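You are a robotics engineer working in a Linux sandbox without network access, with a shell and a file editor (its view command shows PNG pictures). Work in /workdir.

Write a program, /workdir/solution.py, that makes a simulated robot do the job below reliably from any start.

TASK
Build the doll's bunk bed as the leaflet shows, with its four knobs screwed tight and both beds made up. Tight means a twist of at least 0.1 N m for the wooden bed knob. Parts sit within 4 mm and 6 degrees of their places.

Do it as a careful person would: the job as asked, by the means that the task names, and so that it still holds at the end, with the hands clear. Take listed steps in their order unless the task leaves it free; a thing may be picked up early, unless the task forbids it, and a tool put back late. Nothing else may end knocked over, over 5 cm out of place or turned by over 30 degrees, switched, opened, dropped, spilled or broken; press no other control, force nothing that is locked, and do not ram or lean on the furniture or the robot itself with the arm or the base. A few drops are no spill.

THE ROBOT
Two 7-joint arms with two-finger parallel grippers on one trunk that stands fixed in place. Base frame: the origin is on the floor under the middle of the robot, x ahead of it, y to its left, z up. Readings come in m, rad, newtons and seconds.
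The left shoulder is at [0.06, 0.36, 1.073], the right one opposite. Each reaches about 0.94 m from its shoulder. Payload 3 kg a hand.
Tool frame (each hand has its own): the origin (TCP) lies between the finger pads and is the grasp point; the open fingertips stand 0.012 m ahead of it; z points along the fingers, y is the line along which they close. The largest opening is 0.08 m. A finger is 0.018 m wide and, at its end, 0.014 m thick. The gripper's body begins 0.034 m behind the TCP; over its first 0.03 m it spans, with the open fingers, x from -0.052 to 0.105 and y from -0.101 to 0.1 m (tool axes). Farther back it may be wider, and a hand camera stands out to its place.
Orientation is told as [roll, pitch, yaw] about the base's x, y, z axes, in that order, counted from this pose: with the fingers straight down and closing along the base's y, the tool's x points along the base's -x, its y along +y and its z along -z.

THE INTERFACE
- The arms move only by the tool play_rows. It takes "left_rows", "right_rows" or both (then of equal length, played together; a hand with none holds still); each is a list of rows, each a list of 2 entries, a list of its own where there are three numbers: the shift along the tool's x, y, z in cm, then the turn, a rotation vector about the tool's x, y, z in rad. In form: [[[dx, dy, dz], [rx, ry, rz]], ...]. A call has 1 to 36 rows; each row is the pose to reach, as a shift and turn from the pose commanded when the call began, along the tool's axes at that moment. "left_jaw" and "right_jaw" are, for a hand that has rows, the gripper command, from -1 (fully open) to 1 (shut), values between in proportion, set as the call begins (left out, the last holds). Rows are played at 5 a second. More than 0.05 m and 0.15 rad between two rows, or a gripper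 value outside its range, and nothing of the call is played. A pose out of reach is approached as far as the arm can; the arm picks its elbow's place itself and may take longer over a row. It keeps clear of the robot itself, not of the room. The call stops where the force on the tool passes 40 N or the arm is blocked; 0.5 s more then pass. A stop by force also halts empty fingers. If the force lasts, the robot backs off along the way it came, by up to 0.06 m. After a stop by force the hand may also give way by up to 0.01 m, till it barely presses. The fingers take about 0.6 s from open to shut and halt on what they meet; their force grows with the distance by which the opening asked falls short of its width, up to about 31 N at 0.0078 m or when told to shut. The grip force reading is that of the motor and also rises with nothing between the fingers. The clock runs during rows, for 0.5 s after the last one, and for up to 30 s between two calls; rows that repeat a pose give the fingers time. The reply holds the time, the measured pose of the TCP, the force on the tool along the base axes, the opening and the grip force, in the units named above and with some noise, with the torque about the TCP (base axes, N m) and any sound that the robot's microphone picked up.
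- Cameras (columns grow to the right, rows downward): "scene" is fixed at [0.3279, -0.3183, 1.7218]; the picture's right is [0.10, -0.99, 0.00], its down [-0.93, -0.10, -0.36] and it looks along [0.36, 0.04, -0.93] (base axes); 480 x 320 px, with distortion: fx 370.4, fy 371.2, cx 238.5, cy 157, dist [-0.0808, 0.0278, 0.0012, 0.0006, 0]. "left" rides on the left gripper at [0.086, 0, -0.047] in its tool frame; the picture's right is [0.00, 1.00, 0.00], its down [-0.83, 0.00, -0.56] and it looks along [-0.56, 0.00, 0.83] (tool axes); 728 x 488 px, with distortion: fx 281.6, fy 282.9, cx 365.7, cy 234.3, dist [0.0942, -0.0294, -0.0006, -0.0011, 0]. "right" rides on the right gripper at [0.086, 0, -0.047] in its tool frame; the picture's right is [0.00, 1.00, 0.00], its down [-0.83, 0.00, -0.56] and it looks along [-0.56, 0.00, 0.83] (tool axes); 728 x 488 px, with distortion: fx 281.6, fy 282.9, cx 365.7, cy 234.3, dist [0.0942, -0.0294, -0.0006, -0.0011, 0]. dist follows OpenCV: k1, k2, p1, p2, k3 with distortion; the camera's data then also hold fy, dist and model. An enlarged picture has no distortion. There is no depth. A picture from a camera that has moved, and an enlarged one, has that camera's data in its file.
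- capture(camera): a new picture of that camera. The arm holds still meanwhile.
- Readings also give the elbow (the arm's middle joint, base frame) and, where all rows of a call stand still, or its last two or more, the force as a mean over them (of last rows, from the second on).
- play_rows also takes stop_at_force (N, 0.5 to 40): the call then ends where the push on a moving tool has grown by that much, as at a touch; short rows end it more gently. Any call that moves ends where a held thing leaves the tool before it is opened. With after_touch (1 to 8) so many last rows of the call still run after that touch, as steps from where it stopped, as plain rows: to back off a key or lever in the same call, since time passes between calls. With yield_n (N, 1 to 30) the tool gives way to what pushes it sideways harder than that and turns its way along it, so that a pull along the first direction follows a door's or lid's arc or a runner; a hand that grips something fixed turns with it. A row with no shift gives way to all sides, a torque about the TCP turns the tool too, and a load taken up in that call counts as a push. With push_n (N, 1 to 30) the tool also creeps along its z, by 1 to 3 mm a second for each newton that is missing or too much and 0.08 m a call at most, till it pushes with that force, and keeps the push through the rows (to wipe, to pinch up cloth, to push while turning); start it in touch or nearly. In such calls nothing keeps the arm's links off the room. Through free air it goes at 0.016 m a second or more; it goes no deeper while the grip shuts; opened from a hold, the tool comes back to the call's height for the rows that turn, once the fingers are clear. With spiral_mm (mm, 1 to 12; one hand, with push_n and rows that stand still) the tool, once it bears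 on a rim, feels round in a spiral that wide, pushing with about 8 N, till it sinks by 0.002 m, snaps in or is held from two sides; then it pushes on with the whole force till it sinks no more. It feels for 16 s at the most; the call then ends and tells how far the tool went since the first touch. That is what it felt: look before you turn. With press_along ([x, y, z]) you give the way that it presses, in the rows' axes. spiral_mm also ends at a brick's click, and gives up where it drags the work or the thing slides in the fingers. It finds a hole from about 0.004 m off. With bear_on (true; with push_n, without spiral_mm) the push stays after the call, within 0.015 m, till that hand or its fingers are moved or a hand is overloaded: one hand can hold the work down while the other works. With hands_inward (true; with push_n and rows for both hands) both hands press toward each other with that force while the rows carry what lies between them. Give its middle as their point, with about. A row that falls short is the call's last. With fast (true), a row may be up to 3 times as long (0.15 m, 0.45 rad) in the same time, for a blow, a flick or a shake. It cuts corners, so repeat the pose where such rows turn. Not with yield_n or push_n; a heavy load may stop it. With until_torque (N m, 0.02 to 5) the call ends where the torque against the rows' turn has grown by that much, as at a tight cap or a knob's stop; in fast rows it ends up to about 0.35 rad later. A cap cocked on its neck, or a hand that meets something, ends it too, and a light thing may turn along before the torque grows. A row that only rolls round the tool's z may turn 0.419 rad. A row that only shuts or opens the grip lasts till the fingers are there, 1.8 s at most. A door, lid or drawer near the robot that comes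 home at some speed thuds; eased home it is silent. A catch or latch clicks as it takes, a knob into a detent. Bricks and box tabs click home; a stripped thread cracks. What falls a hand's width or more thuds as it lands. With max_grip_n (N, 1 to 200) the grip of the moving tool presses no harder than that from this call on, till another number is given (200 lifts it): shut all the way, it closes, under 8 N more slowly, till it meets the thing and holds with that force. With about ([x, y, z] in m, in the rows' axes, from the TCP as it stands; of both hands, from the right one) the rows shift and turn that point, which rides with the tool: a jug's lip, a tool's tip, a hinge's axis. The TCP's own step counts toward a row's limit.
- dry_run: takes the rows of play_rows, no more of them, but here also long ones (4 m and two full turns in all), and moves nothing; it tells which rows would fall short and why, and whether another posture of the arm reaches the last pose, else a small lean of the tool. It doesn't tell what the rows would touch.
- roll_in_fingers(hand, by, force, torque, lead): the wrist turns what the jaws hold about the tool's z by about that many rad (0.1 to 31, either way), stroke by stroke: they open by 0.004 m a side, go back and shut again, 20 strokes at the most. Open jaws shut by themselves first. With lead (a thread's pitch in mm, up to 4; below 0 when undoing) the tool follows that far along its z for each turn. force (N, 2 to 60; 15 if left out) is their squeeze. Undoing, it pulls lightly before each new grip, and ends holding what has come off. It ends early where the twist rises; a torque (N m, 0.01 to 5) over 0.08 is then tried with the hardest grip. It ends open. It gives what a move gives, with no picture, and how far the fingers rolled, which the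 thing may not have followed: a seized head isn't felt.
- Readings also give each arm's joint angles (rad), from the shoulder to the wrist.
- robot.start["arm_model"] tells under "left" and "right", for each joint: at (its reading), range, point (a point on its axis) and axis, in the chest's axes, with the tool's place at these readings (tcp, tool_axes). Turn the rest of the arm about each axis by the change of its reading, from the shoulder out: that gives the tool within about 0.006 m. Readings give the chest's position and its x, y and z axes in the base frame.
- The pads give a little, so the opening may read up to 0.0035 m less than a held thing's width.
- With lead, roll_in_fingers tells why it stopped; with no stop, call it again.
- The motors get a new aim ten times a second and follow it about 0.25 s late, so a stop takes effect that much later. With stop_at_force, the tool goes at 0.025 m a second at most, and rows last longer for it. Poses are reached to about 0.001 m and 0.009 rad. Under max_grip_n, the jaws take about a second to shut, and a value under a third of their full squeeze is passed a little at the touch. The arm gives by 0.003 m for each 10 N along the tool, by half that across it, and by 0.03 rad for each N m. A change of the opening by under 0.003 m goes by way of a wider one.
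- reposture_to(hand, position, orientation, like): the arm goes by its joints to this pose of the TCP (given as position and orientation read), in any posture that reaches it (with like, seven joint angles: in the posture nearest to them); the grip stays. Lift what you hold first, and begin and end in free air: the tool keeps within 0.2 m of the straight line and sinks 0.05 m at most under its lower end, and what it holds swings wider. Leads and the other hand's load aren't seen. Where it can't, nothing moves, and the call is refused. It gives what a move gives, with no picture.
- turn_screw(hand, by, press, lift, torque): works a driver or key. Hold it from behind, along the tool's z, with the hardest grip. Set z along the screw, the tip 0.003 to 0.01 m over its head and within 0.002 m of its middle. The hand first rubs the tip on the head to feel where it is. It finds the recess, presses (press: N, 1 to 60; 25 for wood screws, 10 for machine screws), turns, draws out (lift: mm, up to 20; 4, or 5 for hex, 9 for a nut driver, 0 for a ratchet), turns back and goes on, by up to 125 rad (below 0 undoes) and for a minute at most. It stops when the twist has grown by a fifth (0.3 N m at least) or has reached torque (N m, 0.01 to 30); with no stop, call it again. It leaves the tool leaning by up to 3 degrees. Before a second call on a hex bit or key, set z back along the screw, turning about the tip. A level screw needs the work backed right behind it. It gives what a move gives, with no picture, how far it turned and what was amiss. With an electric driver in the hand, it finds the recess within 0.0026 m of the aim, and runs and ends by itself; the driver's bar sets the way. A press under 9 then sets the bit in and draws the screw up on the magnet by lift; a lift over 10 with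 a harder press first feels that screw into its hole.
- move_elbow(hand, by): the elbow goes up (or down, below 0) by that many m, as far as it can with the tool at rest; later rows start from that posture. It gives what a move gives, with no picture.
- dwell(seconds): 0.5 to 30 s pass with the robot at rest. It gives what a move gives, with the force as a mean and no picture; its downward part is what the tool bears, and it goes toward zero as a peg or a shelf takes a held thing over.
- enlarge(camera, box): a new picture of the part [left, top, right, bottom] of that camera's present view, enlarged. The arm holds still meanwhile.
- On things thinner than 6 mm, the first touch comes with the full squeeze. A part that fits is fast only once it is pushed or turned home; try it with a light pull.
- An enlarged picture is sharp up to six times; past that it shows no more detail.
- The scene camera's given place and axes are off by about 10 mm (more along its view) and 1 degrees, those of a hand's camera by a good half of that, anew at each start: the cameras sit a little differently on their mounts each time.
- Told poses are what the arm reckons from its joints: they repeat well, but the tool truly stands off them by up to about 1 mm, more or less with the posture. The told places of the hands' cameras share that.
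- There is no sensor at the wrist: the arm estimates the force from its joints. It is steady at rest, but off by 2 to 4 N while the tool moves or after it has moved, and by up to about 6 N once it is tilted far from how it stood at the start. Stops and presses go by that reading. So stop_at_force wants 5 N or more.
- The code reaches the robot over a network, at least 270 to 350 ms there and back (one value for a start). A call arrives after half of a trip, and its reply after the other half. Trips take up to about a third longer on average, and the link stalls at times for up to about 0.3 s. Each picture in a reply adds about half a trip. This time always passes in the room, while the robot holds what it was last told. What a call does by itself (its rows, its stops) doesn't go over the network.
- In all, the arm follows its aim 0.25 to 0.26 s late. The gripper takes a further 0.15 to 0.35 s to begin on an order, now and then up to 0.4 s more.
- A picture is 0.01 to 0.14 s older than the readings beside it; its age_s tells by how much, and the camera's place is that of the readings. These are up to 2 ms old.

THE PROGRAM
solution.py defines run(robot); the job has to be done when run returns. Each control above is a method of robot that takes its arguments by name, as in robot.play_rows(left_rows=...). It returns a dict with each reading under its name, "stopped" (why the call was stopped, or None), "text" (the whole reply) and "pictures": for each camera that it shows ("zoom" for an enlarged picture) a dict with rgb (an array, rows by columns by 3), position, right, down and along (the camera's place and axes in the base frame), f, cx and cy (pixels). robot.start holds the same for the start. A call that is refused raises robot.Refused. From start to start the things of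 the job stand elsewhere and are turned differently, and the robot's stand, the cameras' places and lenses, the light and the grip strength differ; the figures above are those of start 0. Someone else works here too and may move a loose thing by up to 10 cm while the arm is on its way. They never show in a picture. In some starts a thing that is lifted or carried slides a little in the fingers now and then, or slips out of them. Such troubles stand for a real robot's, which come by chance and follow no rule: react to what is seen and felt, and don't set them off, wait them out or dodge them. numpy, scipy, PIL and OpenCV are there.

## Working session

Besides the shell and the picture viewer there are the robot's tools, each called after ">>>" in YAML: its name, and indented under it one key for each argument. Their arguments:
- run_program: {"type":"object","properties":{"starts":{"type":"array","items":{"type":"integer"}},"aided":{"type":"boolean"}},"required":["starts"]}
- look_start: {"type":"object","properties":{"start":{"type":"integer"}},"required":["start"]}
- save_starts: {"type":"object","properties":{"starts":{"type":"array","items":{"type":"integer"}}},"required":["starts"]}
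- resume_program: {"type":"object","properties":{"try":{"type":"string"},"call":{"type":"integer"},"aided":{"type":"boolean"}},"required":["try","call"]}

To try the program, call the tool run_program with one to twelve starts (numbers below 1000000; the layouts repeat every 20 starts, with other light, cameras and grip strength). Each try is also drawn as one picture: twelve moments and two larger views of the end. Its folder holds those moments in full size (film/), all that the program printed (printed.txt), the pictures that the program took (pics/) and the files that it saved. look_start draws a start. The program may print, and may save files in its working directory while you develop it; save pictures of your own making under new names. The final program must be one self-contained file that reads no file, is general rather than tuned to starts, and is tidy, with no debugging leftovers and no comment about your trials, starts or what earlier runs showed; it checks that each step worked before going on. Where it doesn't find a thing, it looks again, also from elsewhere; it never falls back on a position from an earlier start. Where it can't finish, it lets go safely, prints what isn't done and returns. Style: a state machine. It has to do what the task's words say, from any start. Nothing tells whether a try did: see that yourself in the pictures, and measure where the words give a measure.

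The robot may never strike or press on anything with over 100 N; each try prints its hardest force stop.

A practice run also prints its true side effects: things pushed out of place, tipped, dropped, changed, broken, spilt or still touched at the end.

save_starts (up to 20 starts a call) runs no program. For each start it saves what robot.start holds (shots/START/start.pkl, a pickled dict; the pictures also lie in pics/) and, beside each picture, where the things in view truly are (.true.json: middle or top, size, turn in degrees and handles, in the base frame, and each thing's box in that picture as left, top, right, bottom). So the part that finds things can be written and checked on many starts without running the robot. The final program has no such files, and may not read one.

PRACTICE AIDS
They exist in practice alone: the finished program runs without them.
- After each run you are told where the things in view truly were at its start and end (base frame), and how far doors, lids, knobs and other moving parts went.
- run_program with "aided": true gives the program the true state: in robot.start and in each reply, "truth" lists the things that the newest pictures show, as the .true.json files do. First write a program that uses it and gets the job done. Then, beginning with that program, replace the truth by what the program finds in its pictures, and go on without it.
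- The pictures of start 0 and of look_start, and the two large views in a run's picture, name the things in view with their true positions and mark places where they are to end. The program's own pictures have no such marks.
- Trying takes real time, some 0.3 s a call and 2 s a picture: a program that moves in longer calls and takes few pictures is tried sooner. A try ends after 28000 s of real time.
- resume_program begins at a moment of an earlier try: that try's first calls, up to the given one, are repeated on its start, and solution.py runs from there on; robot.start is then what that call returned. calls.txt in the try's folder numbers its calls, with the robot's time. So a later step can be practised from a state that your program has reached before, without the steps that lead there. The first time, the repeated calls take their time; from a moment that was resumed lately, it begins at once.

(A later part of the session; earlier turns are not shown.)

```bash
cd /workdir && cat src/b_*.py
```

```text
# ---------------------------------------------------------------- colours

# log(red / green) and log(blue / green) of the board, white paint, bare wood and the two pillows
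CHROMAS = np.array([(-0.35, -0.24), (0.04, -0.07), (0.22, -0.37), (-0.36, 0.40), (0.19, 0.21)], np.float32)
# how far each of those five speaks for each colour of a shape
SHOWS_AS = np.zeros((UNKNOWN + 1, 5), np.float32)
SHOWS_AS[[GREEN, WHITE, WOOD, BLUE, PURPLE], range(5)] = 1
SHOWS_AS[[BLUE, PURPLE], WHITE] = 0.3
SHOWS_AS[METAL] = 0.3, 1, 0.3, 0.3, 0.3
SHOWS_AS[CLOTH] = 0, 1, 0.4, 1, 0.7
SHOWS_AS[[HOLE, ROBOT, UNKNOWN]] = 1


def chroma(rgb):
    return np.log((rgb[..., ::2] + 3) / (rgb[..., 1:2] + 3))


def colour_odds(rgb):
    """For each pixel the likelihood of the five chromas; dark pixels are less certain."""
    spread = 0.09 ** 2 + (3.5 / (rgb.mean(-1, keepdims=True) + 3)) ** 2
    odds = np.exp(-((chroma(rgb)[..., None, :] - CHROMAS) ** 2).sum(-1) / (2 * spread))
    return odds / (odds.sum(-1, keepdims=True) + 0.01)


def white_balance(rgb):
    """The gains that give the board its own colour, or None where too little of it shows."""
    pixels = rgb[::4, ::4].reshape(-1, 3)
    cast = chroma(pixels[pixels[:, 1] > 40]) - CHROMAS[GREEN]
    green = np.linalg.norm(cast, axis=1) < 0.18
    if green.sum() < 0.03 * len(pixels):
        return None
    red, blue = np.exp(-np.median(cast[green], axis=0))
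    return np.array([red, 1, blue], np.float32)


# ---------------------------------------------------------------- pictures

class View:
    """A picture without distortion or colour cast, the camera's pose, and what of the robot stands in it."""

    def __init__(self, picture, correction=np.eye(4), gains=1.0, screens=()):
        rgb = np.ascontiguousarray(picture["rgb"])
        lens = np.array([[picture["f"], 0, picture["cx"]], [0, picture.get("fy", picture["f"]), picture["cy"]],
                         [0, 0, 1]], float)
        self.raw_lens = lens, np.array(picture.get("dist", np.zeros(5)), float)
        if "dist" in picture:
            lens = cv2.getOptimalNewCameraMatrix(*self.raw_lens, rgb.shape[1::-1], 0)[0]
            rgb = cv2.undistort(rgb, *self.raw_lens, None, lens)
        self.focus, self.centre = lens.diagonal()[:2], lens[:2, 2]
        rgb = cv2.GaussianBlur(rgb.astype(np.float32), (0, 0), 0.7)
        own_gains = white_balance(rgb)
        self.gains = gains if own_gains is None else own_gains
        self.rgb = rgb * self.gains
        self.size = np.array(rgb.shape[1::-1])
        self.told = shift(*(1000 * np.array(picture["position"])))
        axes = np.column_stack([picture["right"], picture["down"], picture["along"]])
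        self.told[:3, :3] = Rotation.from_matrix(axes).as_matrix()
        self.pose = self.told @ correction
        self.screens = list(screens)
        self._odds = None

    @property
    def odds(self):
        if self._odds is None:
            self._odds = colour_odds(self.rgb)
        return self._odds

    def project(self, points):
        """The pixels of points, and their depths."""
        local = place(inverse(self.pose), points)
        return local[..., :2] / np.maximum(local[..., 2:], 1e-3) * self.focus + self.centre, local[..., 2]

    def raw_pixels(self, points):
        """The pixels of points in the picture as it came."""
        rays = self.rays(self.project(points)[0].clip(0, self.size)) @ self.pose[:3, :3]
        return cv2.projectPoints(rays, np.zeros(3), np.zeros(3), *self.raw_lens)[0].reshape(-1, 2)

    def rays(self, pixels):
        local = np.column_stack([(pixels - self.centre) / self.focus, np.ones(len(pixels))])
        return unit(local @ self.pose[:3, :3].T)

    def holds(self, pixels, margin=3):
        return ((pixels > margin) & (pixels < self.size - 1 - margin)).all(-1)

    def first_hits(self, pixels, things):
        """What the pixels should show: the distance, the thing's number (-1 for none) and the colour."""
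        eye, rays = self.pose[:3, 3], self.rays(pixels)
        distance = np.full(len(rays), np.inf)
        owner, colour = np.full(len(rays), -1), np.full(len(rays), UNKNOWN)
        for number, thing in enumerate([*things, *self.screens]):
            towards = place(thing.pose, thing.model.middle) - eye
            near = np.flatnonzero(np.linalg.norm(np.cross(rays, towards), axis=1) < thing.model.radius)
            if len(near):
                reach, shape = thing.model.cast(place(inverse(thing.pose), eye), rays[near] @ thing.pose[:3, :3])
                first = reach < distance[near]
                near = near[first]
                distance[near], owner[near], colour[near] = reach[first], number, thing.model.colours[shape[first]]
        return distance, owner, colour

    def free_of(self, things):
        """A mask of the pixels that none of these things, nor the robot, covers."""
        mask = np.ones(self.size[::-1], np.float32)
        for thing in [*things, *self.screens]:
            for shape in thing.model.shapes:
                pixels, depth = self.project(place(thing.pose, shape.corners))
                if depth.min() > 1:
                    cv2.fillConvexPoly(mask, cv2.convexHull(pixels.clip(-2e4, 2e4).astype(np.int32)), 0)
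        return mask


def resample(image, pixels):
    return cv2.remap(image, pixels.clip(-9, 9999).astype(np.float32), None, cv2.INTER_LINEAR)


# ---------------------------------------------------------------- fitting a model to the edges in a picture

def outline(view, scene, things, spacing=5.0):
    """Points on the borders of things that should show as a change of colour.

    Returns the points, their outward normals in the picture, and the colours inside and outside.
    """
    samples = []
    for thing in things:
        for shape in thing.model.shapes:
            corners = place(thing.pose, shape.corners)
            pixels, depth = view.project(corners)
            if depth.min() < 15:
                continue
            start = cv2.convexHull(pixels.astype(np.float32), returnPoints=False).ravel()
            end = np.roll(start, -1)
            lengths = np.linalg.norm(pixels[end] - pixels[start], axis=1)
            along = np.arange(spacing / 2, lengths.sum(), spacing)
            side = np.searchsorted(np.cumsum(lengths), along)
            a, b = start[side], end[side]
            share = 1 - (np.cumsum(lengths)[side] - along) / lengths[side]
            share = share / depth[b] / ((1 - share) / depth[a] + share / depth[b])
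            normals = unit(pixels[b] - pixels[a])[:, ::-1] * (1, -1)
            samples.append(np.column_stack([corners[a] + share[:, None] * (corners[b] - corners[a]), normals,
                                            np.tile((shape.colour, scene.index(thing)), (len(a), 1))]))
    samples = np.vstack(samples) if samples else np.zeros((0, 7))
    samples = samples[view.holds(view.project(samples[:, :3])[0], 5)]
    points, normals, (colour, owner) = samples[:, :3], samples[:, 3:5], samples[:, 5:].T.astype(int)
    pixels = view.project(points)[0]
    _, inner_owner, inner = view.first_hits(pixels - 1.2 * normals, scene)
    outer, beyond = (view.first_hits(pixels + k * normals, scene)[2] for k in (1.2, 3.5))
    keep = (inner_owner == owner) & (inner == colour) & (outer == beyond) & ~np.isin(outer, (ROBOT, HOLE))
    keep &= outer != colour
    return points[keep], normals[keep], inner[keep], outer[keep]


def match_edges(view, points, normals, inner, outer, reach):
    """Seeks the likeliest edge within reach of each outline point.

    Returns its offset in pixels, the trust in it, and whether the colours at the point speak against an edge there.
    """
    pixels, depth = view.project(points)
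    spread = np.clip(reach * view.focus[0] / depth, 1.5, 24)[:, None]
    steps = np.arange(-int(2 * spread.max()) - 5, int(2 * spread.max()) + 6)
    line = pixels[:, None] + steps[None, :, None] * normals[:, None]
    sideways = normals[:, None, ::-1] * (1.5, -1.5)
    rgb = sum(resample(view.rgb, line + k * sideways) for k in (-1, 0, 1)) / 3
    odds = colour_odds(rgb)
    like_inner, like_outer = (np.einsum("nsk,nk->ns", odds, SHOWS_AS[c]) for c in (inner, outer))
    like_outer = np.where((outer == UNKNOWN)[:, None], 1 - 0.6 * like_inner, like_outer)
    light = rgb.mean(-1)

    def at(values, offset):
        return values[:, 4 + offset:len(steps) - 4 + offset]

    def side(values, sign):
        return (at(values, 2 * sign) + at(values, 3 * sign)) / 2

    before, jump, after = (np.linalg.norm(at(rgb, k + 1) - at(rgb, k - 1), axis=-1) for k in (-1, 0, 1))
    agrees = np.where((inner == HOLE)[:, None], side(light, -1) < 0.85 * side(light, 1), side(like_inner, -1))
    trust = agrees * side(like_outer, 1) * jump / (jump + 3 + 0.04 * at(light, 0))
    denied = np.minimum(agrees, side(like_outer, 1))[:, len(steps) // 2 - 4] < 0.1
    trust *= (jump >= before) & (jump > after) & at(view.holds(line), 0)
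    best = (trust * np.exp(-0.5 * (steps[4:-4] / spread) ** 2)).argmax(1)
    before, jump, after, trust = (v[np.arange(len(best)), best] for v in (before, jump, after, trust))
    offset = steps[4:-4][best] + np.clip((after - before) / (2 * (2 * jump - before - after) + 1e-6), -0.5, 0.5)
    return offset, trust, denied


ON_A_LEVEL = (20, 20, 0, 0, 0, 10)
ANYWHERE = (20, 20, 20, 10, 10, 10)


def fit(views, scene, things, freedom=ON_A_LEVEL, reach=3.0, pivot=None):
    """Moves things, as one body, onto their edges in the views.

    freedom is how far they may be off, along and about the pivot's axes (mm and degrees; by default the base's
    axes at the first thing). Returns the share of the expected outline that was found, a half if none is in view.
    """
    scene = scene + [thing for thing in things if thing not in scene]
    pivot = shift(*things[0].pose[:3, 3]) if pivot is None else pivot
    held_at = [inverse(pivot) @ thing.pose for thing in things]
    freedom, step, support = np.array(freedom, float), np.zeros(6), 0.5
    for reach in np.geomspace(reach, 0.4, 5):
        moved, rows = pivot @ nudge(step), []
        for view in views:
            points, normals, inner, outer = outline(view, scene, things)
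            if len(points) < 5:
                continue
            offset, trust, denied = match_edges(view, points, normals, inner, outer, reach)
            pixels, depth = view.project(points)
            across = np.column_stack([normals, -(normals * (pixels - view.centre) / view.focus).sum(1)])
            pixel_size = depth / view.focus[0] / np.linalg.norm(across, axis=1)
            across = unit(across) @ view.pose[:3, :3].T
            lever = np.radians(np.cross(points - moved[:3, 3], across))
            rows.append(np.column_stack([across @ pivot[:3, :3], lever @ pivot[:3, :3], offset * pixel_size,
                                         trust, np.hypot(0.5 * pixel_size, 0.2), denied]))
        if not rows:
            break
        rows = np.vstack(rows)
        slopes, (gap, trust, noise, denied) = rows[:, :6] * freedom, rows[:, 6:].T
        change = np.zeros(6)
        for tolerance in np.geomspace(reach, reach / 4, 4):
            weight = trust / (3 * noise) ** 2 / (1 + ((gap - slopes @ change) / (tolerance + noise)) ** 2) ** 2
            change = np.linalg.solve(slopes.T @ (weight[:, None] * slopes) + np.eye(6),
                                     slopes.T @ (weight * gap) - step / np.maximum(freedom, 1e-9))
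        step = step + change * freedom
        found = (trust > 0.2) & (np.abs(gap - slopes @ change) < 3 * noise)
        support = (np.where(found, 1, 0.6 * (1 - denied)).sum() + 2) / (len(gap) + 4)
        for thing, local in zip(things, held_at):
            thing.pose = pivot @ nudge(step) @ local
    return support


def colours_on(views, scene, thing, points):
    """The colours that points of a thing show in those views in which they are not hidden, and the colours due."""
    scene = [thing] + [other for other in scene if other is not thing]
    points, shown, due = place(thing.pose, points), [], []
    for view in views:
        pixels = view.project(points)[0]
        distance, owner, colour = view.first_hits(pixels, scene)
        seen = view.holds(pixels) & (owner == 0) & (distance > np.linalg.norm(points - view.pose[:3, 3], axis=1) - 1.5)
        shown.append(resample(view.rgb, pixels[None])[0, seen])
        due.append(colour[seen])
    return np.vstack(shown), np.concatenate(due)


def likeness(views, scene, thing):
    """How far a thing shows the colours that it should, from 0 to 1."""
    shown, due = colours_on(views, scene, thing, thing.model.points[::7])
    return (colour_odds(shown) * SHOWS_AS[due]).sum() / (len(due) + 10)


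# ---------------------------------------------------------------- searching for a model

CELL = 2.0
FRINGE = 60


class Plan:
    """The views as seen from above, level by level, over a rectangle about a level pose."""

    def __init__(self, views, pose, half_size, known=()):
        self.views, self.pose = views, pose
        cells = [int(half / CELL) + FRINGE for half in half_size]
        self.grid = np.stack(np.meshgrid(*(CELL * np.arange(-n, n + 1) for n in cells)), -1)
        self.masks = [view.free_of(known) for view in views]
        self.layers = {}

    def layer(self, height, colour, absent):
        """How well the views agree that this colour is, or that it is not, at each place of a level."""
        key = height, colour
        if key not in self.layers:
            points = place(self.pose, np.dstack([self.grid, np.full(self.grid.shape[:2], height)]))
            likes, seen = [], []
            for view, mask in zip(self.views, self.masks):
                pixels = view.project(points)[0]
                seen.append(resample(mask, pixels))
                likes.append(resample(view.odds @ SHOWS_AS[colour], pixels))
            likes, seen = np.array(likes), np.array(seen)
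            present = ((likes * seen).sum(0) + 0.004) / (seen.sum(0) + 0.01)
            self.layers[key] = present, np.maximum((1 - likes) * seen, 0.5 * (1 - seen)).max(0)
        return self.layers[key][absent]


def template(model, rest):
    """Groups of points that should, and that should not, show a colour where the model rests like this."""
    def from_above(points):
        origins = place(inverse(rest), np.column_stack([points[:, :2], np.full(len(points), 500)]))
        distance, shape = model.cast(origins, np.tile(-rest[2, :3], (len(points), 1)))
        return 500 - distance, np.where(np.isfinite(distance), model.colours[shape], UNKNOWN)

    def few(points, count):
        return points[np.random.default_rng(0).permutation(len(points))[:count]]

    groups = []
    for colour in sorted(set(model.colours) - {HOLE, METAL}):
        inside = [s.surface(4.0) + 1.5 * unit(s.corners.mean(0) - s.surface(4.0)) for s in model.shapes
                  if s.colour == colour]
        inside = few(place(rest, np.vstack(inside)), 4000)
        inside = inside[np.unique(np.round(inside / 4), axis=0, return_index=True)[1]]
        inside = inside[from_above(inside)[1] == colour]
        if len(inside) < 20:
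            continue
        groups.append((few(inside, 70), colour, False))
        around = inside + 7 * np.column_stack([unit(np.random.default_rng(1).normal(size=(len(inside), 2))),
                                               np.zeros(len(inside))])
        beside = [from_above(around + (x, y, 0))[1] != colour for x in (-2, 2) for y in (-2, 2)]
        groups.append((few(around[np.all(beside, axis=0)], 50), colour, True))
    return groups


def search(plan, model, rest=np.eye(4), headings=(0, 360), count=4):
    """The best few poses of a model on the plan, as (score, pose)."""
    groups = template(model, rest)
    extent = max(np.linalg.norm(points[:, :2], axis=1).max() for points, _, _ in groups)
    grid = plan.grid[FRINGE:-FRINGE, FRINGE:-FRINGE]
    rows, columns = grid.shape[:2]
    best, best_heading = np.zeros((rows, columns), np.float32), np.zeros((rows, columns))
    for angle in np.arange(*headings, np.degrees(4.0 / extent)):
        score = np.ones((rows, columns), np.float32)
        for points, colour, absent in groups:
            total = np.zeros((rows, columns), np.float32)
            for x, y, z in place(turn(z=angle), points):
                i, j = FRINGE + round(y / CELL), FRINGE + round(x / CELL)
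                total += plan.layer(5 * round(z / 5), colour, absent)[i:i + rows, j:j + columns]
            score *= total / len(points)
        best_heading[score > best] = angle
        best = np.maximum(best, score)
    found = []
    for _ in range(count):
        i, j = np.unravel_index(best.argmax(), best.shape)
        found.append((float(best[i, j]) ** (2 / len(groups)),
                      plan.pose @ shift(*grid[i, j]) @ turn(z=best_heading[i, j]) @ rest))
        cv2.circle(best, (int(j), int(i)), int(np.clip(extent, 14, 24) / CELL), 0, -1)
    return found


def best_match(views, scene, model, plan, rest=np.eye(4), headings=(0, 360), freedom=ON_A_LEVEL):
    """The pose on the plan at which both colours and edges fit a model best, as (quality, support, pose)."""
    matches = []
    for score, pose in search(plan, model, rest, headings):
        thing = Thing(model, pose)
        support = fit(views, scene, [thing], freedom, reach=4)
        matches.append((score * support, support, thing.pose))
    return max(matches, key=lambda match: match[0])


def search_board(views):
    """The rough pose of the green board, its x along its length and its y away from the robot; and a score."""
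    cell = 15.0
    grid = np.stack(np.meshgrid(np.arange(0, 1300, cell), np.arange(-1000, 1000, cell)), -1)
    offsets = np.stack(np.meshgrid(*[np.arange(-35, 36) * cell] * 2), -1)
    kernels = []
    for angle in range(-90, 90, 5):
        beyond = (np.abs(offsets @ turn(z=angle)[:2, :2]) - BOARD_HALF).max(-1)
        kernels.append((angle, (beyond < 0).astype(np.float32), ((beyond > 15) & (beyond < 100)).astype(np.float32)))
    best = (-np.inf, None)
    for height in range(500, 1000, 15):
        points = np.dstack([grid, np.full(grid.shape[:2], height)])
        green, seen = 0, 0
        for view in views:
            pixels = view.project(points)[0]
            green = green + resample(view.odds[..., GREEN] * (view.rgb[..., 1] > 25), pixels)
            seen = seen + view.holds(pixels).astype(np.float32)
        for angle, inside, around in kernels:
            score = (cv2.filter2D(green - 0.1 * seen, -1, inside, borderType=cv2.BORDER_CONSTANT)
                     - 2 * cv2.filter2D(green, -1, around, borderType=cv2.BORDER_CONSTANT)) / inside.sum()
            i, j = np.unravel_index(score.argmax(), score.shape)
            if score[i, j] > best[0]:
                best = score[i, j], shift(*grid[i, j], height) @ turn(z=angle)
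    score, pose = best
    return score, pose if pose[:2, 1] @ pose[:2, 3] > 0 else pose @ turn(z=180)


def calibrate(sightings, frame_pose):
    """The camera's true place on its mount, and the pose of the lower frame that it saw.

    Each sighting is a view and the pose that the frame seemed to have in it.
    """
    marks = np.array([(x, y, z) for x, y in CORNERS for z in (20, 40)], float)
    seen = [place(inverse(view.pose) @ pose, marks) for view, pose in sightings]

    def unpack(x):
        return nudge(x[:6]), frame_pose @ shift(*x[6:9]) @ turn(z=x[9])

    def misfit(x):
        correction, pose = unpack(x)
        errors = [x[:6] / (8, 8, 8, 0.8, 0.8, 0.8) / 4]
        for (view, _), there in zip(sightings, seen):
            here = place(inverse(view.told @ correction) @ pose, marks)
            errors.append(200 * (unit(here) - unit(there)).ravel())
        return np.concatenate(errors)

    result = least_squares(misfit, np.zeros(10), loss="soft_l1")
    return *unpack(result.x), np.sqrt(np.mean(result.fun[6:] ** 2))
```

```bash
cd /workdir && cat src/c_*.py
```

```text
# ---------------------------------------------------------------- the arms

DOWN = turn(y=180)
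CAMERA_AT, CAMERA_PITCH = np.array([86.0, 0, -47]), 34.2
WRIST_RANGE = 150
REACH = 708
PITCHES = range(-66, 67, 6)
THREAD_PITCH = 1.0


class Trouble(Exception):
    """A step did not work out."""


def tool_pose(position, yaw, pitch=0.0, roll=0.0):
    """At yaw 0 the camera is on the -x side of the fingers; a pitch above 0 raises that side."""
    return shift(*position) @ turn(z=yaw) @ turn(x=roll) @ turn(y=pitch) @ DOWN


def looking_at(target, distance, yaw, slope):
    """The tool pose whose camera looks at target from a distance, heading yaw and down by slope."""
    pose = tool_pose((0, 0, 0), yaw, slope - 90 + CAMERA_PITCH)
    camera = place(turn(z=yaw) @ turn(y=slope), (-distance, 0, 0)) + target
    return shift(*(camera - place(pose, CAMERA_AT))) @ pose


class Arm:
    def __init__(self, robot, side, readings):
        self.robot, self.side, self.readings = robot, side, readings
        first_joint = readings["arm_model"][side]["point"][0]
        self.shoulder = 1000 * (np.array(readings["chest position"]) + first_joint @ np.array(readings["chest axes"]))
        self.outward = 1 if side == "left" else -1
        self.correction, self.gains = np.eye(4), 1.0

    @property
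    def pose(self):
        pose = shift(*(1000 * np.array(self.readings[self.side + "_position"])))
        pose[:3, :3] = Rotation.from_euler("xyz", self.readings[self.side + "_orientation"]).as_matrix()
        return pose @ DOWN

    @property
    def opening(self):
        return 1000 * self.readings[self.side + "_gripper_width"]

    def holds(self, width):
        return self.opening > width - 3.5 and self.readings[self.side + "_finger_force"] > 1.5

    def call(self, control, **arguments):
        try:
            reply = getattr(self.robot, control)(**arguments)
        except self.robot.Refused as refusal:
            raise Trouble(f"{control} was refused: {refusal}") from refusal
        if self.side + "_position" in reply:
            self.readings.update(reply)
        return reply

    # -- where the tool can go

    def attitude(self, pose):
        """The tool's lean as a level rotation vector, its yaw, and the wrist's turn from the middle of its range."""
        axis = np.cross(-Z, pose[:3, 2])
        leaning = unit(axis) * np.degrees(np.arctan2(np.linalg.norm(axis), -pose[2, 2]))
        middle = heading(pose[:3, 3] - self.shoulder) - 45 * self.outward
        wrist = (heading(-(turn(*-leaning) @ pose)[:3, 0]) - middle + 180) % 360 - 180
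        return leaning, middle + wrist, wrist

    def upright(self, position, wrist):
        """The pose with the fingers straight down and the wrist at a given turn."""
        return tool_pose(position, heading(position - self.shoulder) - 45 * self.outward + wrist)

    def reaches(self, pose):
        flange = place(pose, (0, 0, -207)) - self.shoulder
        along = flange @ pose[:3, 2]
        stretch = np.hypot(np.sqrt(flange @ flange - along ** 2) - 88, along)
        return 230 < stretch < REACH and abs(self.attitude(pose)[2]) <= WRIST_RANGE + 1

    def clearance(self, relief, pose, points, wide=False):
        """How far the wrist and these points of the tool are above the relief."""
        towards = heading(place(inverse(pose), self.shoulder))
        return relief.gap(pose, np.vstack([points, place(turn(z=towards), WRIST_POINTS)]), wide)

    def path(self, start, goal, stride=40.0):
        """Poses from start to goal that turn the wrist the way it can go."""
        a, b = (np.r_[pose[:3, 3], leaning, yaw] for pose in (start, goal) for leaning, yaw, _ in [self.attitude(pose)])
        swing = np.linalg.norm(b[3:6] - a[3:6]) + abs(b[6] - a[6])
        count = int(max(np.linalg.norm(b[:3] - a[:3]) / stride, swing / 8)) + 1
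        return [nudge(c[:6]) @ turn(z=c[6]) @ DOWN for c in np.linspace(a, b, count + 1)[1:]]

    # -- moving

    def play(self, rows, opening=None, **options):
        """Plays rows of shifts (mm) and turns (degrees) in the tool's axes; returns why they stopped, if they did."""
        options[self.side + "_rows"] = [[[v / 10 for v in row[:3]], np.radians(row[3:]).tolist()]
                                        for row in np.array(rows, float).tolist()]
        if opening is not None:
            options[self.side + "_jaw"] = float(np.clip(1 - opening / 40, -1, 1))
        return self.call("play_rows", **options)["stopped"]

    def follow(self, poses, **options):
        while poses:
            rows = []
            for pose in poses[:36]:
                step = inverse(self.pose) @ pose
                rows.append([*step[:3, 3], *rotation_vector(step)])
                if np.linalg.norm(rows[-1][3:]) > 150:
                    break
            stopped = self.play(rows, **options)
            if stopped:
                return stopped
            poses = poses[len(rows):]
            if poses:
                poses = self.path(self.pose, poses[0]) + poses[1:]
        return None

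    def move(self, *waypoints, stride=40.0, **options):
        """Goes through free air."""
        poses, start = [], self.pose
        for goal in waypoints:
            if max(difference(start, goal)) > 1 or goal is waypoints[-1]:
                poses += poses[-1:] + self.path(start, goal, stride)
                start = goal
        stopped = self.follow(poses, **options)
        if not stopped and max(difference(self.pose, waypoints[-1])) > 3:
            stopped = self.follow(self.path(self.pose, waypoints[-1], stride))
        distance, angle = difference(self.pose, waypoints[-1])
        if stopped or distance > 5 or angle > 4:
            raise Trouble(f"the {self.side} hand did not arrive: {stopped or 'it fell short'}")

    def feel_to(self, *waypoints, force=8.0):
        """Goes slowly, and returns whether it met something."""
        poses = [pose for start, goal in zip([self.pose, *waypoints], waypoints) for pose in self.path(start, goal, 4.0)]
        return bool(self.follow(poses, stop_at_force=force))

    def press(self, force, rows=3, **options):
        return self.play(np.zeros((rows, 6)), push_n=force, press_along=(-self.pose[2, :3]).tolist(), **options)

    def set_fingers(self, opening, **options):
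        self.play(np.zeros((1, 6)), opening, **options)

    def roll(self, angle, sink=0.0, stride=23.5, wait=0, lift=0.0, **options):
        """Waits some rows for the fingers, then lifts, and rolls about the tool's z (clockwise from above)."""
        shares = np.linspace(0, 1, int(abs(angle) / stride) + 2)[0 if lift else 1:]
        rows = np.outer(shares, (0, 0, sink, 0, 0, angle)) - (0, 0, lift, 0, 0, 0)
        return self.play(np.vstack([np.zeros((wait, 6)), rows]), **options)

    # -- looking

    def look(self):
        return self.view(self.call("capture", camera=self.side)["pictures"][self.side])

    def zoom(self, wide, points):
        """An enlarged picture of the part of a wide one where these points lie."""
        pixels = wide.raw_pixels(points).clip(0, wide.size)
        size = np.clip((np.ptp(pixels, axis=0) / wide.size).max() * 1.1, 1 / 5, 0.8) * wide.size
        corner = ((pixels.min(0) + pixels.max(0) - size) / 2).clip(0, wide.size - size)
        box = [int(v) for v in (*corner, *(corner + size))]
        return self.view(self.call("enlarge", camera=self.side, box=box)["pictures"]["zoom"])

    def view(self, picture):
        view = View(picture, self.correction, self.gains, [Thing(Model(finger_shapes(self.opening)), self.pose)])
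        self.gains = view.gains
        return view


class Relief:
    """The heights of things above the board, cell by cell; the leaflet leans behind its far edge."""

    HALF = np.array([700, 500])

    def __init__(self, board, things):
        self.frame = inverse(board.pose)
        y, x = np.indices(2 * self.HALF[::-1], np.float32) - self.HALF[::-1, None, None].astype(np.float32)
        self.heights = np.clip(2 * (y - 172), -9, np.where(np.abs(x) < 255, 260, -9)).astype(np.float32)
        solids = [place(self.frame @ thing.pose, shape.corners) for thing in [board, *things]
                  for shape in thing.model.shapes]
        leaflet = self.heights.copy()
        for corners in sorted(solids, key=lambda c: c[:, 2].max()):
            rim = cv2.convexHull(np.round(corners[:, :2] + self.HALF).astype(np.int32))
            cv2.fillConvexPoly(self.heights, rim, float(corners[:, 2].max()))
        self.wide = np.maximum(cv2.dilate(self.heights - np.maximum(leaflet, 0), np.ones((25, 25))), leaflet)

    def under(self, points, heights):
        x, y = (np.round(points[:, :2]).astype(int) + self.HALF).clip(0, 2 * self.HALF - 1).T
        return heights[y, x]

    def gap(self, pose, points, wide=False):
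        """How far points at a pose are above what is under them, or with wide, under and near them."""
        local = place(self.frame @ pose, points)
        return (local[:, 2] - self.under(local, self.wide if wide else self.heights)).min()

    def settle(self, model, pose):
        """The pose in which a model comes to rest when it is let down from a level one."""
        middle = place(pose, model.middle)
        points = place(self.frame @ pose, model.points)
        needed = self.under(points, self.heights) - points[:, 2]
        planes = ConvexHull(np.column_stack([(place(pose, model.points) - middle)[:, :2], needed]),
                            qhull_options="QJ").equations
        planes = planes[planes[:, 2] > 0.01]
        x, y, z, _ = planes[(-planes[:, 3] / planes[:, 2]).argmin()]
        tipped = shift(*middle) @ turn(*unit(np.array([-y, x])) * np.degrees(np.arccos(min(z, 1)))) @ shift(*-middle) @ pose
        return raised(tipped, -self.gap(tipped, model.points))

    def free_places(self, count):
        """The places on the board that have the most room about them."""
        room = cv2.distanceTransform((self.heights < 1).astype(np.uint8), cv2.DIST_L2, 3)
        y, x = np.indices(room.shape) - self.HALF[::-1, None, None]
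        room = np.minimum(room, 2 * np.minimum(BOARD_HALF[0] - np.abs(x), BOARD_HALF[1] - np.abs(y)))
        for _ in range(count):
            i = np.unravel_index(room.argmax(), room.shape)
            yield inverse(self.frame) @ shift(x[i], y[i])
            room[np.hypot(x - x[i], y - y[i]) < 70] = 0

    def set_downs(self, kind):
        """The poses in which a part could lie on the board by itself."""
        for spot, rest, angle in itertools.product(self.free_places(5), kind.rests, range(0, 360, 45)):
            pose = spot @ turn(z=angle) @ rest
            on_board = np.abs(place(self.frame @ pose, kind.model.corners)[:, :2]) < BOARD_HALF + 5
            if on_board.all() and self.gap(pose, kind.model.points, wide=True) > -1:
                yield pose


# ---------------------------------------------------------------- planning how to take a part

BACK_OFF = shift(z=-12)
FINGER_GAP = 1.5


@dataclass
class Move:
    """How a part gets from where it is to a goal in one grip."""
    hold: np.ndarray        # the tool's pose in the part's frame
    skew: np.ndarray        # how the tool stands off that before the closing fingers have turned the part
    point: np.ndarray       # the point of the part that lies between the pads
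    width: float
    twin: np.ndarray        # the one of its like orientations that it ends in
    opening: float = 0      # with which the fingers go round it ...
    parting: float = 0      # ... and leave it


def moves_in_reach(arm, kind, start, goal, upright, rolls):
    """The grips that the arm reaches at both ends of a move, the least awkward first.

    The hand rolls by one of the rolls, or with None, as far as the part does.
    """
    ends = [(twin, goal @ twin, difference(start, goal @ twin)[1]) for twin in kind.model.twins]
    options = []
    for rank, (point, axis, width) in enumerate(kind.grips):
        for closing, pitch in itertools.product(np.outer((1, -1), start[:3, :3] @ axis), [0] if upright else PITCHES):
            slant = np.degrees(np.arcsin(np.clip(closing[2], -1, 1)))
            if abs(slant) > 46:
                break
            square = tool_pose(place(start, point), heading(closing) - 90, pitch, slant)
            hold, pick_wrist = inverse(start) @ square, arm.attitude(square)[2]
            for twin, end, swing in ends:
                put = end @ hold
                if put[2, 2] > -0.38 or upright and lean(put) > 3:
                    continue
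                put_wrist = arm.attitude(put)[2]
                cost = (pitch ** 2 + lean(put) ** 2) / 300 + 0.2 * rank + (pick_wrist / 130) ** 4
                if upright:
                    cost += abs(put_wrist - WRIST_RANGE) / 5 + abs(pick_wrist - put_wrist) / 100
                else:
                    cost += (put_wrist / 130) ** 4 + swing / 30
                for roll in rolls:
                    pick = square if roll is None else tool_pose(square[:3, 3], heading(closing) - 90, pitch, roll)
                    move = Move(hold, inverse(square) @ pick, np.array(point, float), width, twin)
                    options.append((cost + (0 if roll is None else abs(roll - slant) / 5), pick, put, move))
    for _, pick, put, move in sorted(options, key=lambda option: option[0]):
        if all(map(arm.reaches, (pick, put, raised(pick, 70), raised(put, 50)))):
            yield move


def comes_free(model, pose, hold, points):
    """Whether the open hand can draw back from a part and then rise, without touching it."""
    back = model.cast(place(hold, points), np.tile(-hold[:3, 2], (len(points), 1)), 0.7)[0]
    up = model.cast(place(hold @ BACK_OFF, points), np.tile(pose[2, :3], (len(points), 1)), 0.7)[0]
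    return back.min() > -BACK_OFF[2, 3] and np.isinf(up).all()


def plan_move(arm, relief, kind, start, goal=None, upright=False):
    """The best move for which the hand has room, if need be with the fingers less wide open or askew; or None.

    Without a goal, it is only about taking the part.
    """
    for slack, rolls in ((kind.slack, [None]), ((6, 5), [None]), (kind.slack, [0, -15, 15])):
        for move in moves_in_reach(arm, kind, start, start if goal is None else goal, upright, rolls):
            move.opening, move.parting = move.width + np.array(slack)
            ends = [(start, move.skew, hand_points(move.opening), FINGER_GAP)]
            if goal is not None:
                ends.append((goal @ move.twin, np.eye(4), hand_points(move.parting), FINGER_GAP - kind.fall))
            for pose, skew, points, gap in ends:
                lift = max(0, gap - arm.clearance(relief, pose @ move.hold @ skew, points))
                move.hold = shift(*(lift * pose[2, :3])) @ move.hold
            x, _, z = place(inverse(move.hold), move.point)
            if abs(x) < 8.5 and abs(z) < 8.5 and all(
                    arm.clearance(relief, pose @ move.hold @ skew @ back, points) > gap - 0.5
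                    and comes_free(kind.model, pose, move.hold @ skew, points)
                    for pose, skew, points, gap in ends for back in (np.eye(4), BACK_OFF)):
                return move
    return None


def plan_set_down(arm, relief, kind, start, aside):
    """A move to a pose on the board, and where it ends: a squat part may be let go leaning, to settle by itself."""
    squat = np.ptp(place(aside, kind.model.corners)[:, 2]) < 1.2 * np.ptp(kind.model.corners, axis=0).min()
    middle = place(aside, kind.model.middle)[:2]
    for tip in [(0, 0)] + [(0, 25), (0, -25), (25, 0)] * int(squat and kind.model.radius < 30):
        end = shift(*middle, inverse(relief.frame)[2, 3]) @ kind.model.resting(shift(*-aside[:3, 3]) @ aside @ turn(*tip))
        move = plan_move(arm, relief, kind, start, end)
        if move:
            return move, end
    return None


def plan_route(arm, relief, kind, start, goal, upright):
    """The first move on the way to a goal, and where it ends: at the goal, or on the board for a new grip."""
    move = plan_move(arm, relief, kind, start, goal, upright)
    if move:
        return move, goal
    if not plan_move(arm, relief, kind, start):
        return None
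    asides, nearer = list(relief.set_downs(kind)), []
    for stage in range(3):
        targets, nearer = nearer[::len(nearer) // 6 + 1], []
        for aside in asides:
            if (any(plan_set_down(arm, relief, kind, aside, target) for target in targets) if stage
                    else plan_move(arm, relief, kind, aside, goal, upright)):
                first = plan_set_down(arm, relief, kind, start, aside)
                if first:
                    return first
                nearer.append(aside)
    return None
```

```bash
cd /workdir && sed -n 1,330p src/d_*.py
```

```text
# ---------------------------------------------------------------- the job

STROKE = 2 * WRIST_RANGE
STROKE_SINK = THREAD_PITCH * STROKE / 360
FREE_STROKES = 5
KNOB_OPENING = 32
KNOB_SEAT = 16
LIGHT_SQUEEZE, FIRM_SQUEEZE = 8, 28
BACK_TURN = 80
POST_PLAY = 5.5
TIGHT = 0.13
MOST_TRIES = 9
# how a part may sit in the fingers: as taken, slid down, or slid and turned; each as first guesses and a freedom
SLIDES = [([(0, 0, 0)], (1, 0.6, 1, 0.3, 1, 0.5)),
          ([(0, z, 0) for z in (-4, 3, 7, 12)], (1, 0.6, 4, 0.3, 1, 0.5)),
          ([(x, z, a) for x in (-5, 0, 5) for z in (0, 7) for a in (-8, 8)], (4, 0.6, 4, 0.3, 6, 0.5))]


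class Job:
    """The state machine: each state is a method that does one thing and returns the next state."""

    def __init__(self, robot):
        readings = dict(robot.start)
        self.left, self.right = Arm(robot, "left", readings), Arm(robot, "right", readings)
        self.first_pictures = list(robot.start["pictures"].values())
        self.board = None
        self.holders, self.loose, self.built = [], [], []
        self.steps = list(LEAFLET)
        self.placed, self.slack_knobs = [], []      # both as (part, step)
        self.part = None        # the part of the present step
        self.move = None        # the plan for it
        self.grip = None        # its pose in the tool frame while it is held
        self.tries = 0

    def run(self):
        state = self.find_board
        while state:
            try:
                state = state()
            except Trouble as trouble:
                print(f"{state.__name__}: {trouble}")
                self.tries += 1
                state = None if state == self.give_up else self.recover if self.tries < MOST_TRIES else self.give_up

    # -- what is known

    @property
    def standing(self):
        """Everything on the board."""
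        return self.holders + self.built + self.loose

    @property
    def scene(self):
        return [self.board, *self.standing]

    @property
    def step(self):
        return self.steps[0]

    def base(self, kind):
        return next(thing for thing in [self.board, *self.built] if thing.kind is kind)

    @property
    def goal(self):
        return self.base(self.step.base).pose @ self.step.place

    def candidates(self):
        """The loose parts that would do for the next step, the nearest to the bed first."""
        kind = next(step.kind for step in self.steps if step.base is not BOARD)
        return sorted((part for part in self.loose if part.kind is kind),
                      key=lambda part: difference(part.pose, self.built[0].pose)[0])

    # -- moving about

    def travel(self, arm, goal, gap=15, opening=None):
        """Goes up, across and down to the goal, or to as near above it as leaves a gap to everything."""
        points = hand_points(max(arm.opening, opening or 0))
        if self.grip is not None and arm is self.right:
            points = np.vstack([points, place(self.grip, self.part.model.points)])
        relief, start = Relief(self.board, self.standing), arm.pose
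        end = raised(goal, max(0, gap - arm.clearance(relief, goal, points, wide=True)))
        height = max(pose[2, 3] + 15 - arm.clearance(relief, pose, points, wide=True)
                     for pose in [start, *arm.path(start, end, 15)])
        arm.move(*(raised(pose, max(0, height - pose[2, 3])) for pose in (start, end)), end, opening=opening)

    def rise(self, arm, gap=25):
        self.travel(arm, arm.pose, gap)

    def park(self, arm):
        home = tool_pose(arm.shoulder + (290, 90 * arm.outward, 30), 0)
        if difference(arm.pose, home)[0] > 10:
            arm.move(raised(arm.pose, max(0, home[2, 3] - 40 - arm.pose[2, 3])), home)

    def look_from(self, target, distance, yaw, slope):
        """A picture of a point of the board, with the heading counted from the board's length."""
        pose = self.board.pose
        self.travel(self.right, looking_at(place(pose, target), distance, heading(pose[:3, 0]) + yaw, slope))
        return self.look()

    def look(self):
        view = self.right.look()
        if self.grip is not None:
            view.screens.append(Thing(self.part.model, self.right.pose @ self.grip))
        return view

    def overview(self):
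        places = sorted((-230, 0, 190), key=lambda x: np.linalg.norm(place(self.board.pose, (x, 0, 0))
                                                                     - self.right.pose[:3, 3]))
        return [self.look_from((x, 40, 0), 390, 90, 72) for x in sorted(places, reverse=bool(places[0] > 0))]

    def bed_views(self):
        corners = np.vstack([thing.corners for thing in self.built])
        middle = place(inverse(self.board.pose), (corners.min(0) + corners.max(0)) / 2)
        return [self.right.zoom(self.look_from(middle, 300, yaw, 56), corners) for yaw in (45, 130)]

    def views_around(self, point):
        """Pictures of a point from as far to either side as the arm can go, and from between."""
        length = heading(self.board.pose[:3, 0])
        poses = [looking_at(point, 240, length + yaw, 64) for yaw in range(-30, 211, 15)]
        poses = [pose for pose in poses if self.right.reaches(pose) and self.right.reaches(raised(pose, 60))]
        views = []
        for pose in poses[::max(1, (len(poses) - 1) // 2)][:3]:
            self.travel(self.right, pose)
            views.append(self.look())
        return views

    # -- keeping track of things

    def follow_bed(self, views, frame, about):
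        """Fits one frame of the bed, the posts and the knobs, most exactly near a point; the rest moves with them."""
        self.move_bed(shift(z=self.board.pose[2, 3] - self.built[0].pose[2, 3]))
        rigid = [frame] + [thing for thing in self.built if thing.kind in (POST, KNOB)]
        before = [thing.pose for thing in rigid]
        support, change = 0, np.eye(4)
        for reach in (3, 9):
            if support < 0.75:
                better = fit(views, self.scene, rigid, (reach + 1, reach + 1, 0.4, 0, 0, 2), reach, shift(*about))
                if better > support + 0.05:
                    support, change = better, frame.pose @ inverse(before[0])
                for thing, pose in zip(rigid, before):
                    thing.pose = pose
        if support > 0.55:
            self.move_bed(change)
        return support

    def move_bed(self, change):
        for thing in self.built:
            thing.pose = change @ thing.pose

    def find_bed(self, views):
        frame = self.built[0]
        rest = [thing for thing in self.scene if thing not in self.built]
        model = merged(self.built, frame.pose)
        plan = Plan(views, self.board.pose, BOARD_HALF - 40)
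        facing = heading((inverse(self.board.pose) @ frame.pose)[:3, 0])
        _, support, pose = best_match(views, rest, model, plan, headings=(facing - 90, facing + 90))
        if support < 0.5:
            raise Trouble("the bed is not to be seen")
        self.move_bed(pose @ inverse(frame.pose))

    def check_bed(self, views):
        if self.follow_bed(views, self.built[0], self.built[0].pose[:3, 3]) < 0.75:
            self.find_bed(views)

    def follow_part(self, views, part):
        """Fits a loose part about where it was, whichever way round it is."""
        with_holder = [part, part.holder] if part.holder else [part]
        support = fit(views, self.scene, with_holder, (5, 5, 0, 0, 0, 5), reach=4)
        if part.kind.lookalike is not None:
            others = [thing for thing in self.scene if thing is not part]
            rivals = [Thing(part.model, pose) for pose in (part.pose, part.pose @ part.kind.lookalike)]
            same, turned_round = (fit(views, others, [rival], (1, 1, 0, 0, 0, 1), reach=1.5) for rival in rivals)
            if turned_round > same + 0.015:
                part.pose = rivals[1].pose
                support = fit(views, self.scene, with_holder, (3, 3, 0, 0, 0, 3))
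        return support

    def sightings(self, views, kind, plan):
        """The best matches for a part of this kind, as (quality, pose, holder): in a holder, then lying about."""
        holders = [holder for holder in self.holders if holder.model is kind.holder]
        for holder in holders:
            if not any(part.holder is holder for part in self.loose):
                part = Thing(kind.model, raised(holder.pose, kind.in_holder))
                yield 2 * fit(views, self.scene, [part], (1, 1, 1, 2, 2, 2)) - 1.1, part.pose, holder
        if kind.holder and len(holders) < sum(step.kind is kind for step in LEAFLET):
            pair = merged([Thing(kind.holder, np.eye(4)), Thing(kind.model, shift(z=kind.in_holder))], np.eye(4))
            quality, _, pose = best_match(views, self.scene, pair, plan, headings=(0, 360 / len(kind.model.twins)))
            yield quality + 0.15, raised(pose, kind.in_holder), Thing(kind.holder, pose)
        for rest in kind.rests:
            quality, _, pose = best_match(views, self.scene, kind.model, plan, rest, kind.headings(rest))
            yield quality, pose, None
        if self.part and self.part.kind is kind:
            for part in self.propped(views, kind, plan):
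                support = fit(views, self.scene, [part], (10, 10, 6, 8, 8, 8), reach=5)
                yield 1.8 * (support - 0.5) * likeness(views, self.scene, part), part.pose, None

    def propped(self, views, kind, plan):
        """First guesses for a part that fell on other things: where it was last, and what its colours suggest."""
        yield Thing(kind.model, self.part.pose)
        relief = Relief(self.board, self.standing)
        for rest, height in itertools.product(kind.rests, (0, 15)):
            for _, pose in search(plan, kind.model, raised(rest, height), kind.headings(rest), count=3):
                yield Thing(kind.model, relief.settle(kind.model, pose))

    def find_part(self, views, kind, plan):
        """Adds the best match for a part of this kind to the loose parts; returns whether there was one."""
        part, best = Thing(kind.model, np.eye(4), kind), 0
        for quality, pose, holder in self.sightings(views, kind, plan):
            if quality > best:
                best, part.pose, part.holder = quality, pose, holder
            if best > (0.55 if part.holder else 0.7):
                break
        if best < 0.45:
            return False
        self.loose.append(part)
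        if part.holder and part.holder not in self.holders:
            self.holders.append(part.holder)
        self.follow_part(views, part)
        return True

    def missing(self, kind):
        wanted = sum(step.kind is kind and step.base is not BOARD for step in self.steps)
        return wanted - sum(part.kind is kind for part in self.loose)

    def take_stock(self, views):
        """Checks the bed and each loose part in views of the whole board, and seeks those that are not in place."""
        self.check_bed(views)
        for part in list(self.loose):
            if self.follow_part(views, part) < (0.55 if part.holder else 0.8):
                self.loose.remove(part)
        for kind in (UPPER_FRAME, MATTRESS, BLUE_PILLOW, PURPLE_PILLOW, GUARD_RAIL, POST, LADDER, KNOB):
            while self.missing(kind) > 0:
                if not self.find_part(views, kind, Plan(views, self.board.pose, BOARD_HALF, self.standing)):
                    break

    def follow_held(self, views):
        """Fits the held part in the fingers; it counts as slid only where that fits clearly better."""
        tool = self.right.pose
        plumb = tool @ turn(y=np.degrees(np.arctan2(-tool[2, 0], -tool[2, 2])))
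        for view in views:
            view.screens.pop()
        support, pose = -1, None
        for guesses, freedom in SLIDES if self.part.model.radius > 30 else SLIDES[:2]:
            if support > 0.93:
                break
            matches = []
            for x, z, angle in guesses:
                part = Thing(self.part.model, plumb @ shift(x, 0, z) @ turn(y=angle) @ inverse(plumb) @ tool @ self.grip)
                matches.append((fit(views, self.scene, [part], freedom, 3, plumb), part.pose))
            better, other = max(matches, key=lambda match: match[0])
            if better > support + 0.2 * (1 - support) + 0.04:
                support, pose = better, other
        for view in views:
            view.screens.append(Thing(self.part.model, pose))
        self.part.pose, self.grip = pose, inverse(tool) @ pose
        return support

    def still_held(self):
        if not self.right.holds(self.move.width):
            raise Trouble(f"the {self.part.kind.name} slipped out of the fingers")

    # -- states: getting to know the board

    def find_board(self):
        self.park(self.left)
        views = [View(picture) for picture in self.first_pictures]
        for yaw in (None, -30, 30, 0):
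            if yaw is not None:
                self.right.move(tool_pose(self.right.shoulder + (380, 100, 60), yaw, 10))
                views += [self.right.look(), View(self.right.call("capture", camera="scene")["pictures"]["scene"])]
            score, pose = search_board(views)
            if score > 0.6:
                self.board = Thing(BOARD.model, pose, BOARD)
                return self.calibrate_camera
        raise Trouble("the green board is not to be seen")

    def calibrate_camera(self):
        """Finds how the camera sits on the hand, from the lower frame as seen from several sides."""
        views = self.overview()
        for reach in (30, 10):
            fit(views, [], [self.board], (50, 50, 50, 0, 0, 10), reach)
        plan = Plan(views, self.board.pose, BOARD_HALF - 40)
        _, support, pose = best_match(views, [self.board], LOWER_FRAME.model, plan, headings=(-90, 90),
                                      freedom=(20, 20, 5, 0, 0, 10))
        if support < 0.4:
            raise Trouble("the lower frame is not to be seen")
        frame = Thing(LOWER_FRAME.model, pose, LOWER_FRAME)
        middle = place(inverse(self.board.pose) @ pose, (0, 0, 30))
        close = [self.right.zoom(self.look_from(middle, 245, yaw, slope), frame.corners)
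                 for yaw, slope in ((150, 60), (90, 75), (10, 56))]
        sightings = []
        for view in views + close:
            _, support, seen = best_match([view], [self.board], frame.model, Plan([view], pose, (16, 16)),
                                          headings=(-4, 4), freedom=(20, 20, 20, 2, 2, 5))
            if support > 0.65:
                sightings.append((view, seen))
        if len(sightings) < 5:
            raise Trouble("the lower frame does not show clearly")
        correction, frame.pose, error = calibrate(sightings, pose)
        if error > 0.6:
            raise Trouble("the views of the lower frame do not agree")
        self.right.correction = correction
        for view in views:
            view.pose = view.told @ correction
        self.board.pose[2, 3] = frame.pose[2, 3]
        fit(views, [], [self.board], ON_A_LEVEL, 6)
        self.built = [frame]
        self.take_stock(views)
        return self.choose

    def survey(self):
        """Looks over the whole board and round the last part in hand; if the next part does not show, elsewhere."""
        views = self.overview()
        if self.part:
            views += self.views_around(place(self.part.pose, self.part.model.middle))
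        self.take_stock(views)
        for target, yaw in (((-150, 60, 0), 20), ((0, 90, 0), 120), ((150, 60, 0), 160)):
            if self.steps and not self.candidates():
                views.append(self.look_from(target, 330, yaw, 80))
                self.take_stock(views)
        if self.steps and not self.candidates():
            raise Trouble(f"no {self.step.kind.name} is to be seen")
        return self.choose

    # -- states: putting a part in its place

    def route(self, part, without=None):
        relief = Relief(self.board, [thing for thing in self.standing if thing not in (part, without)])
```

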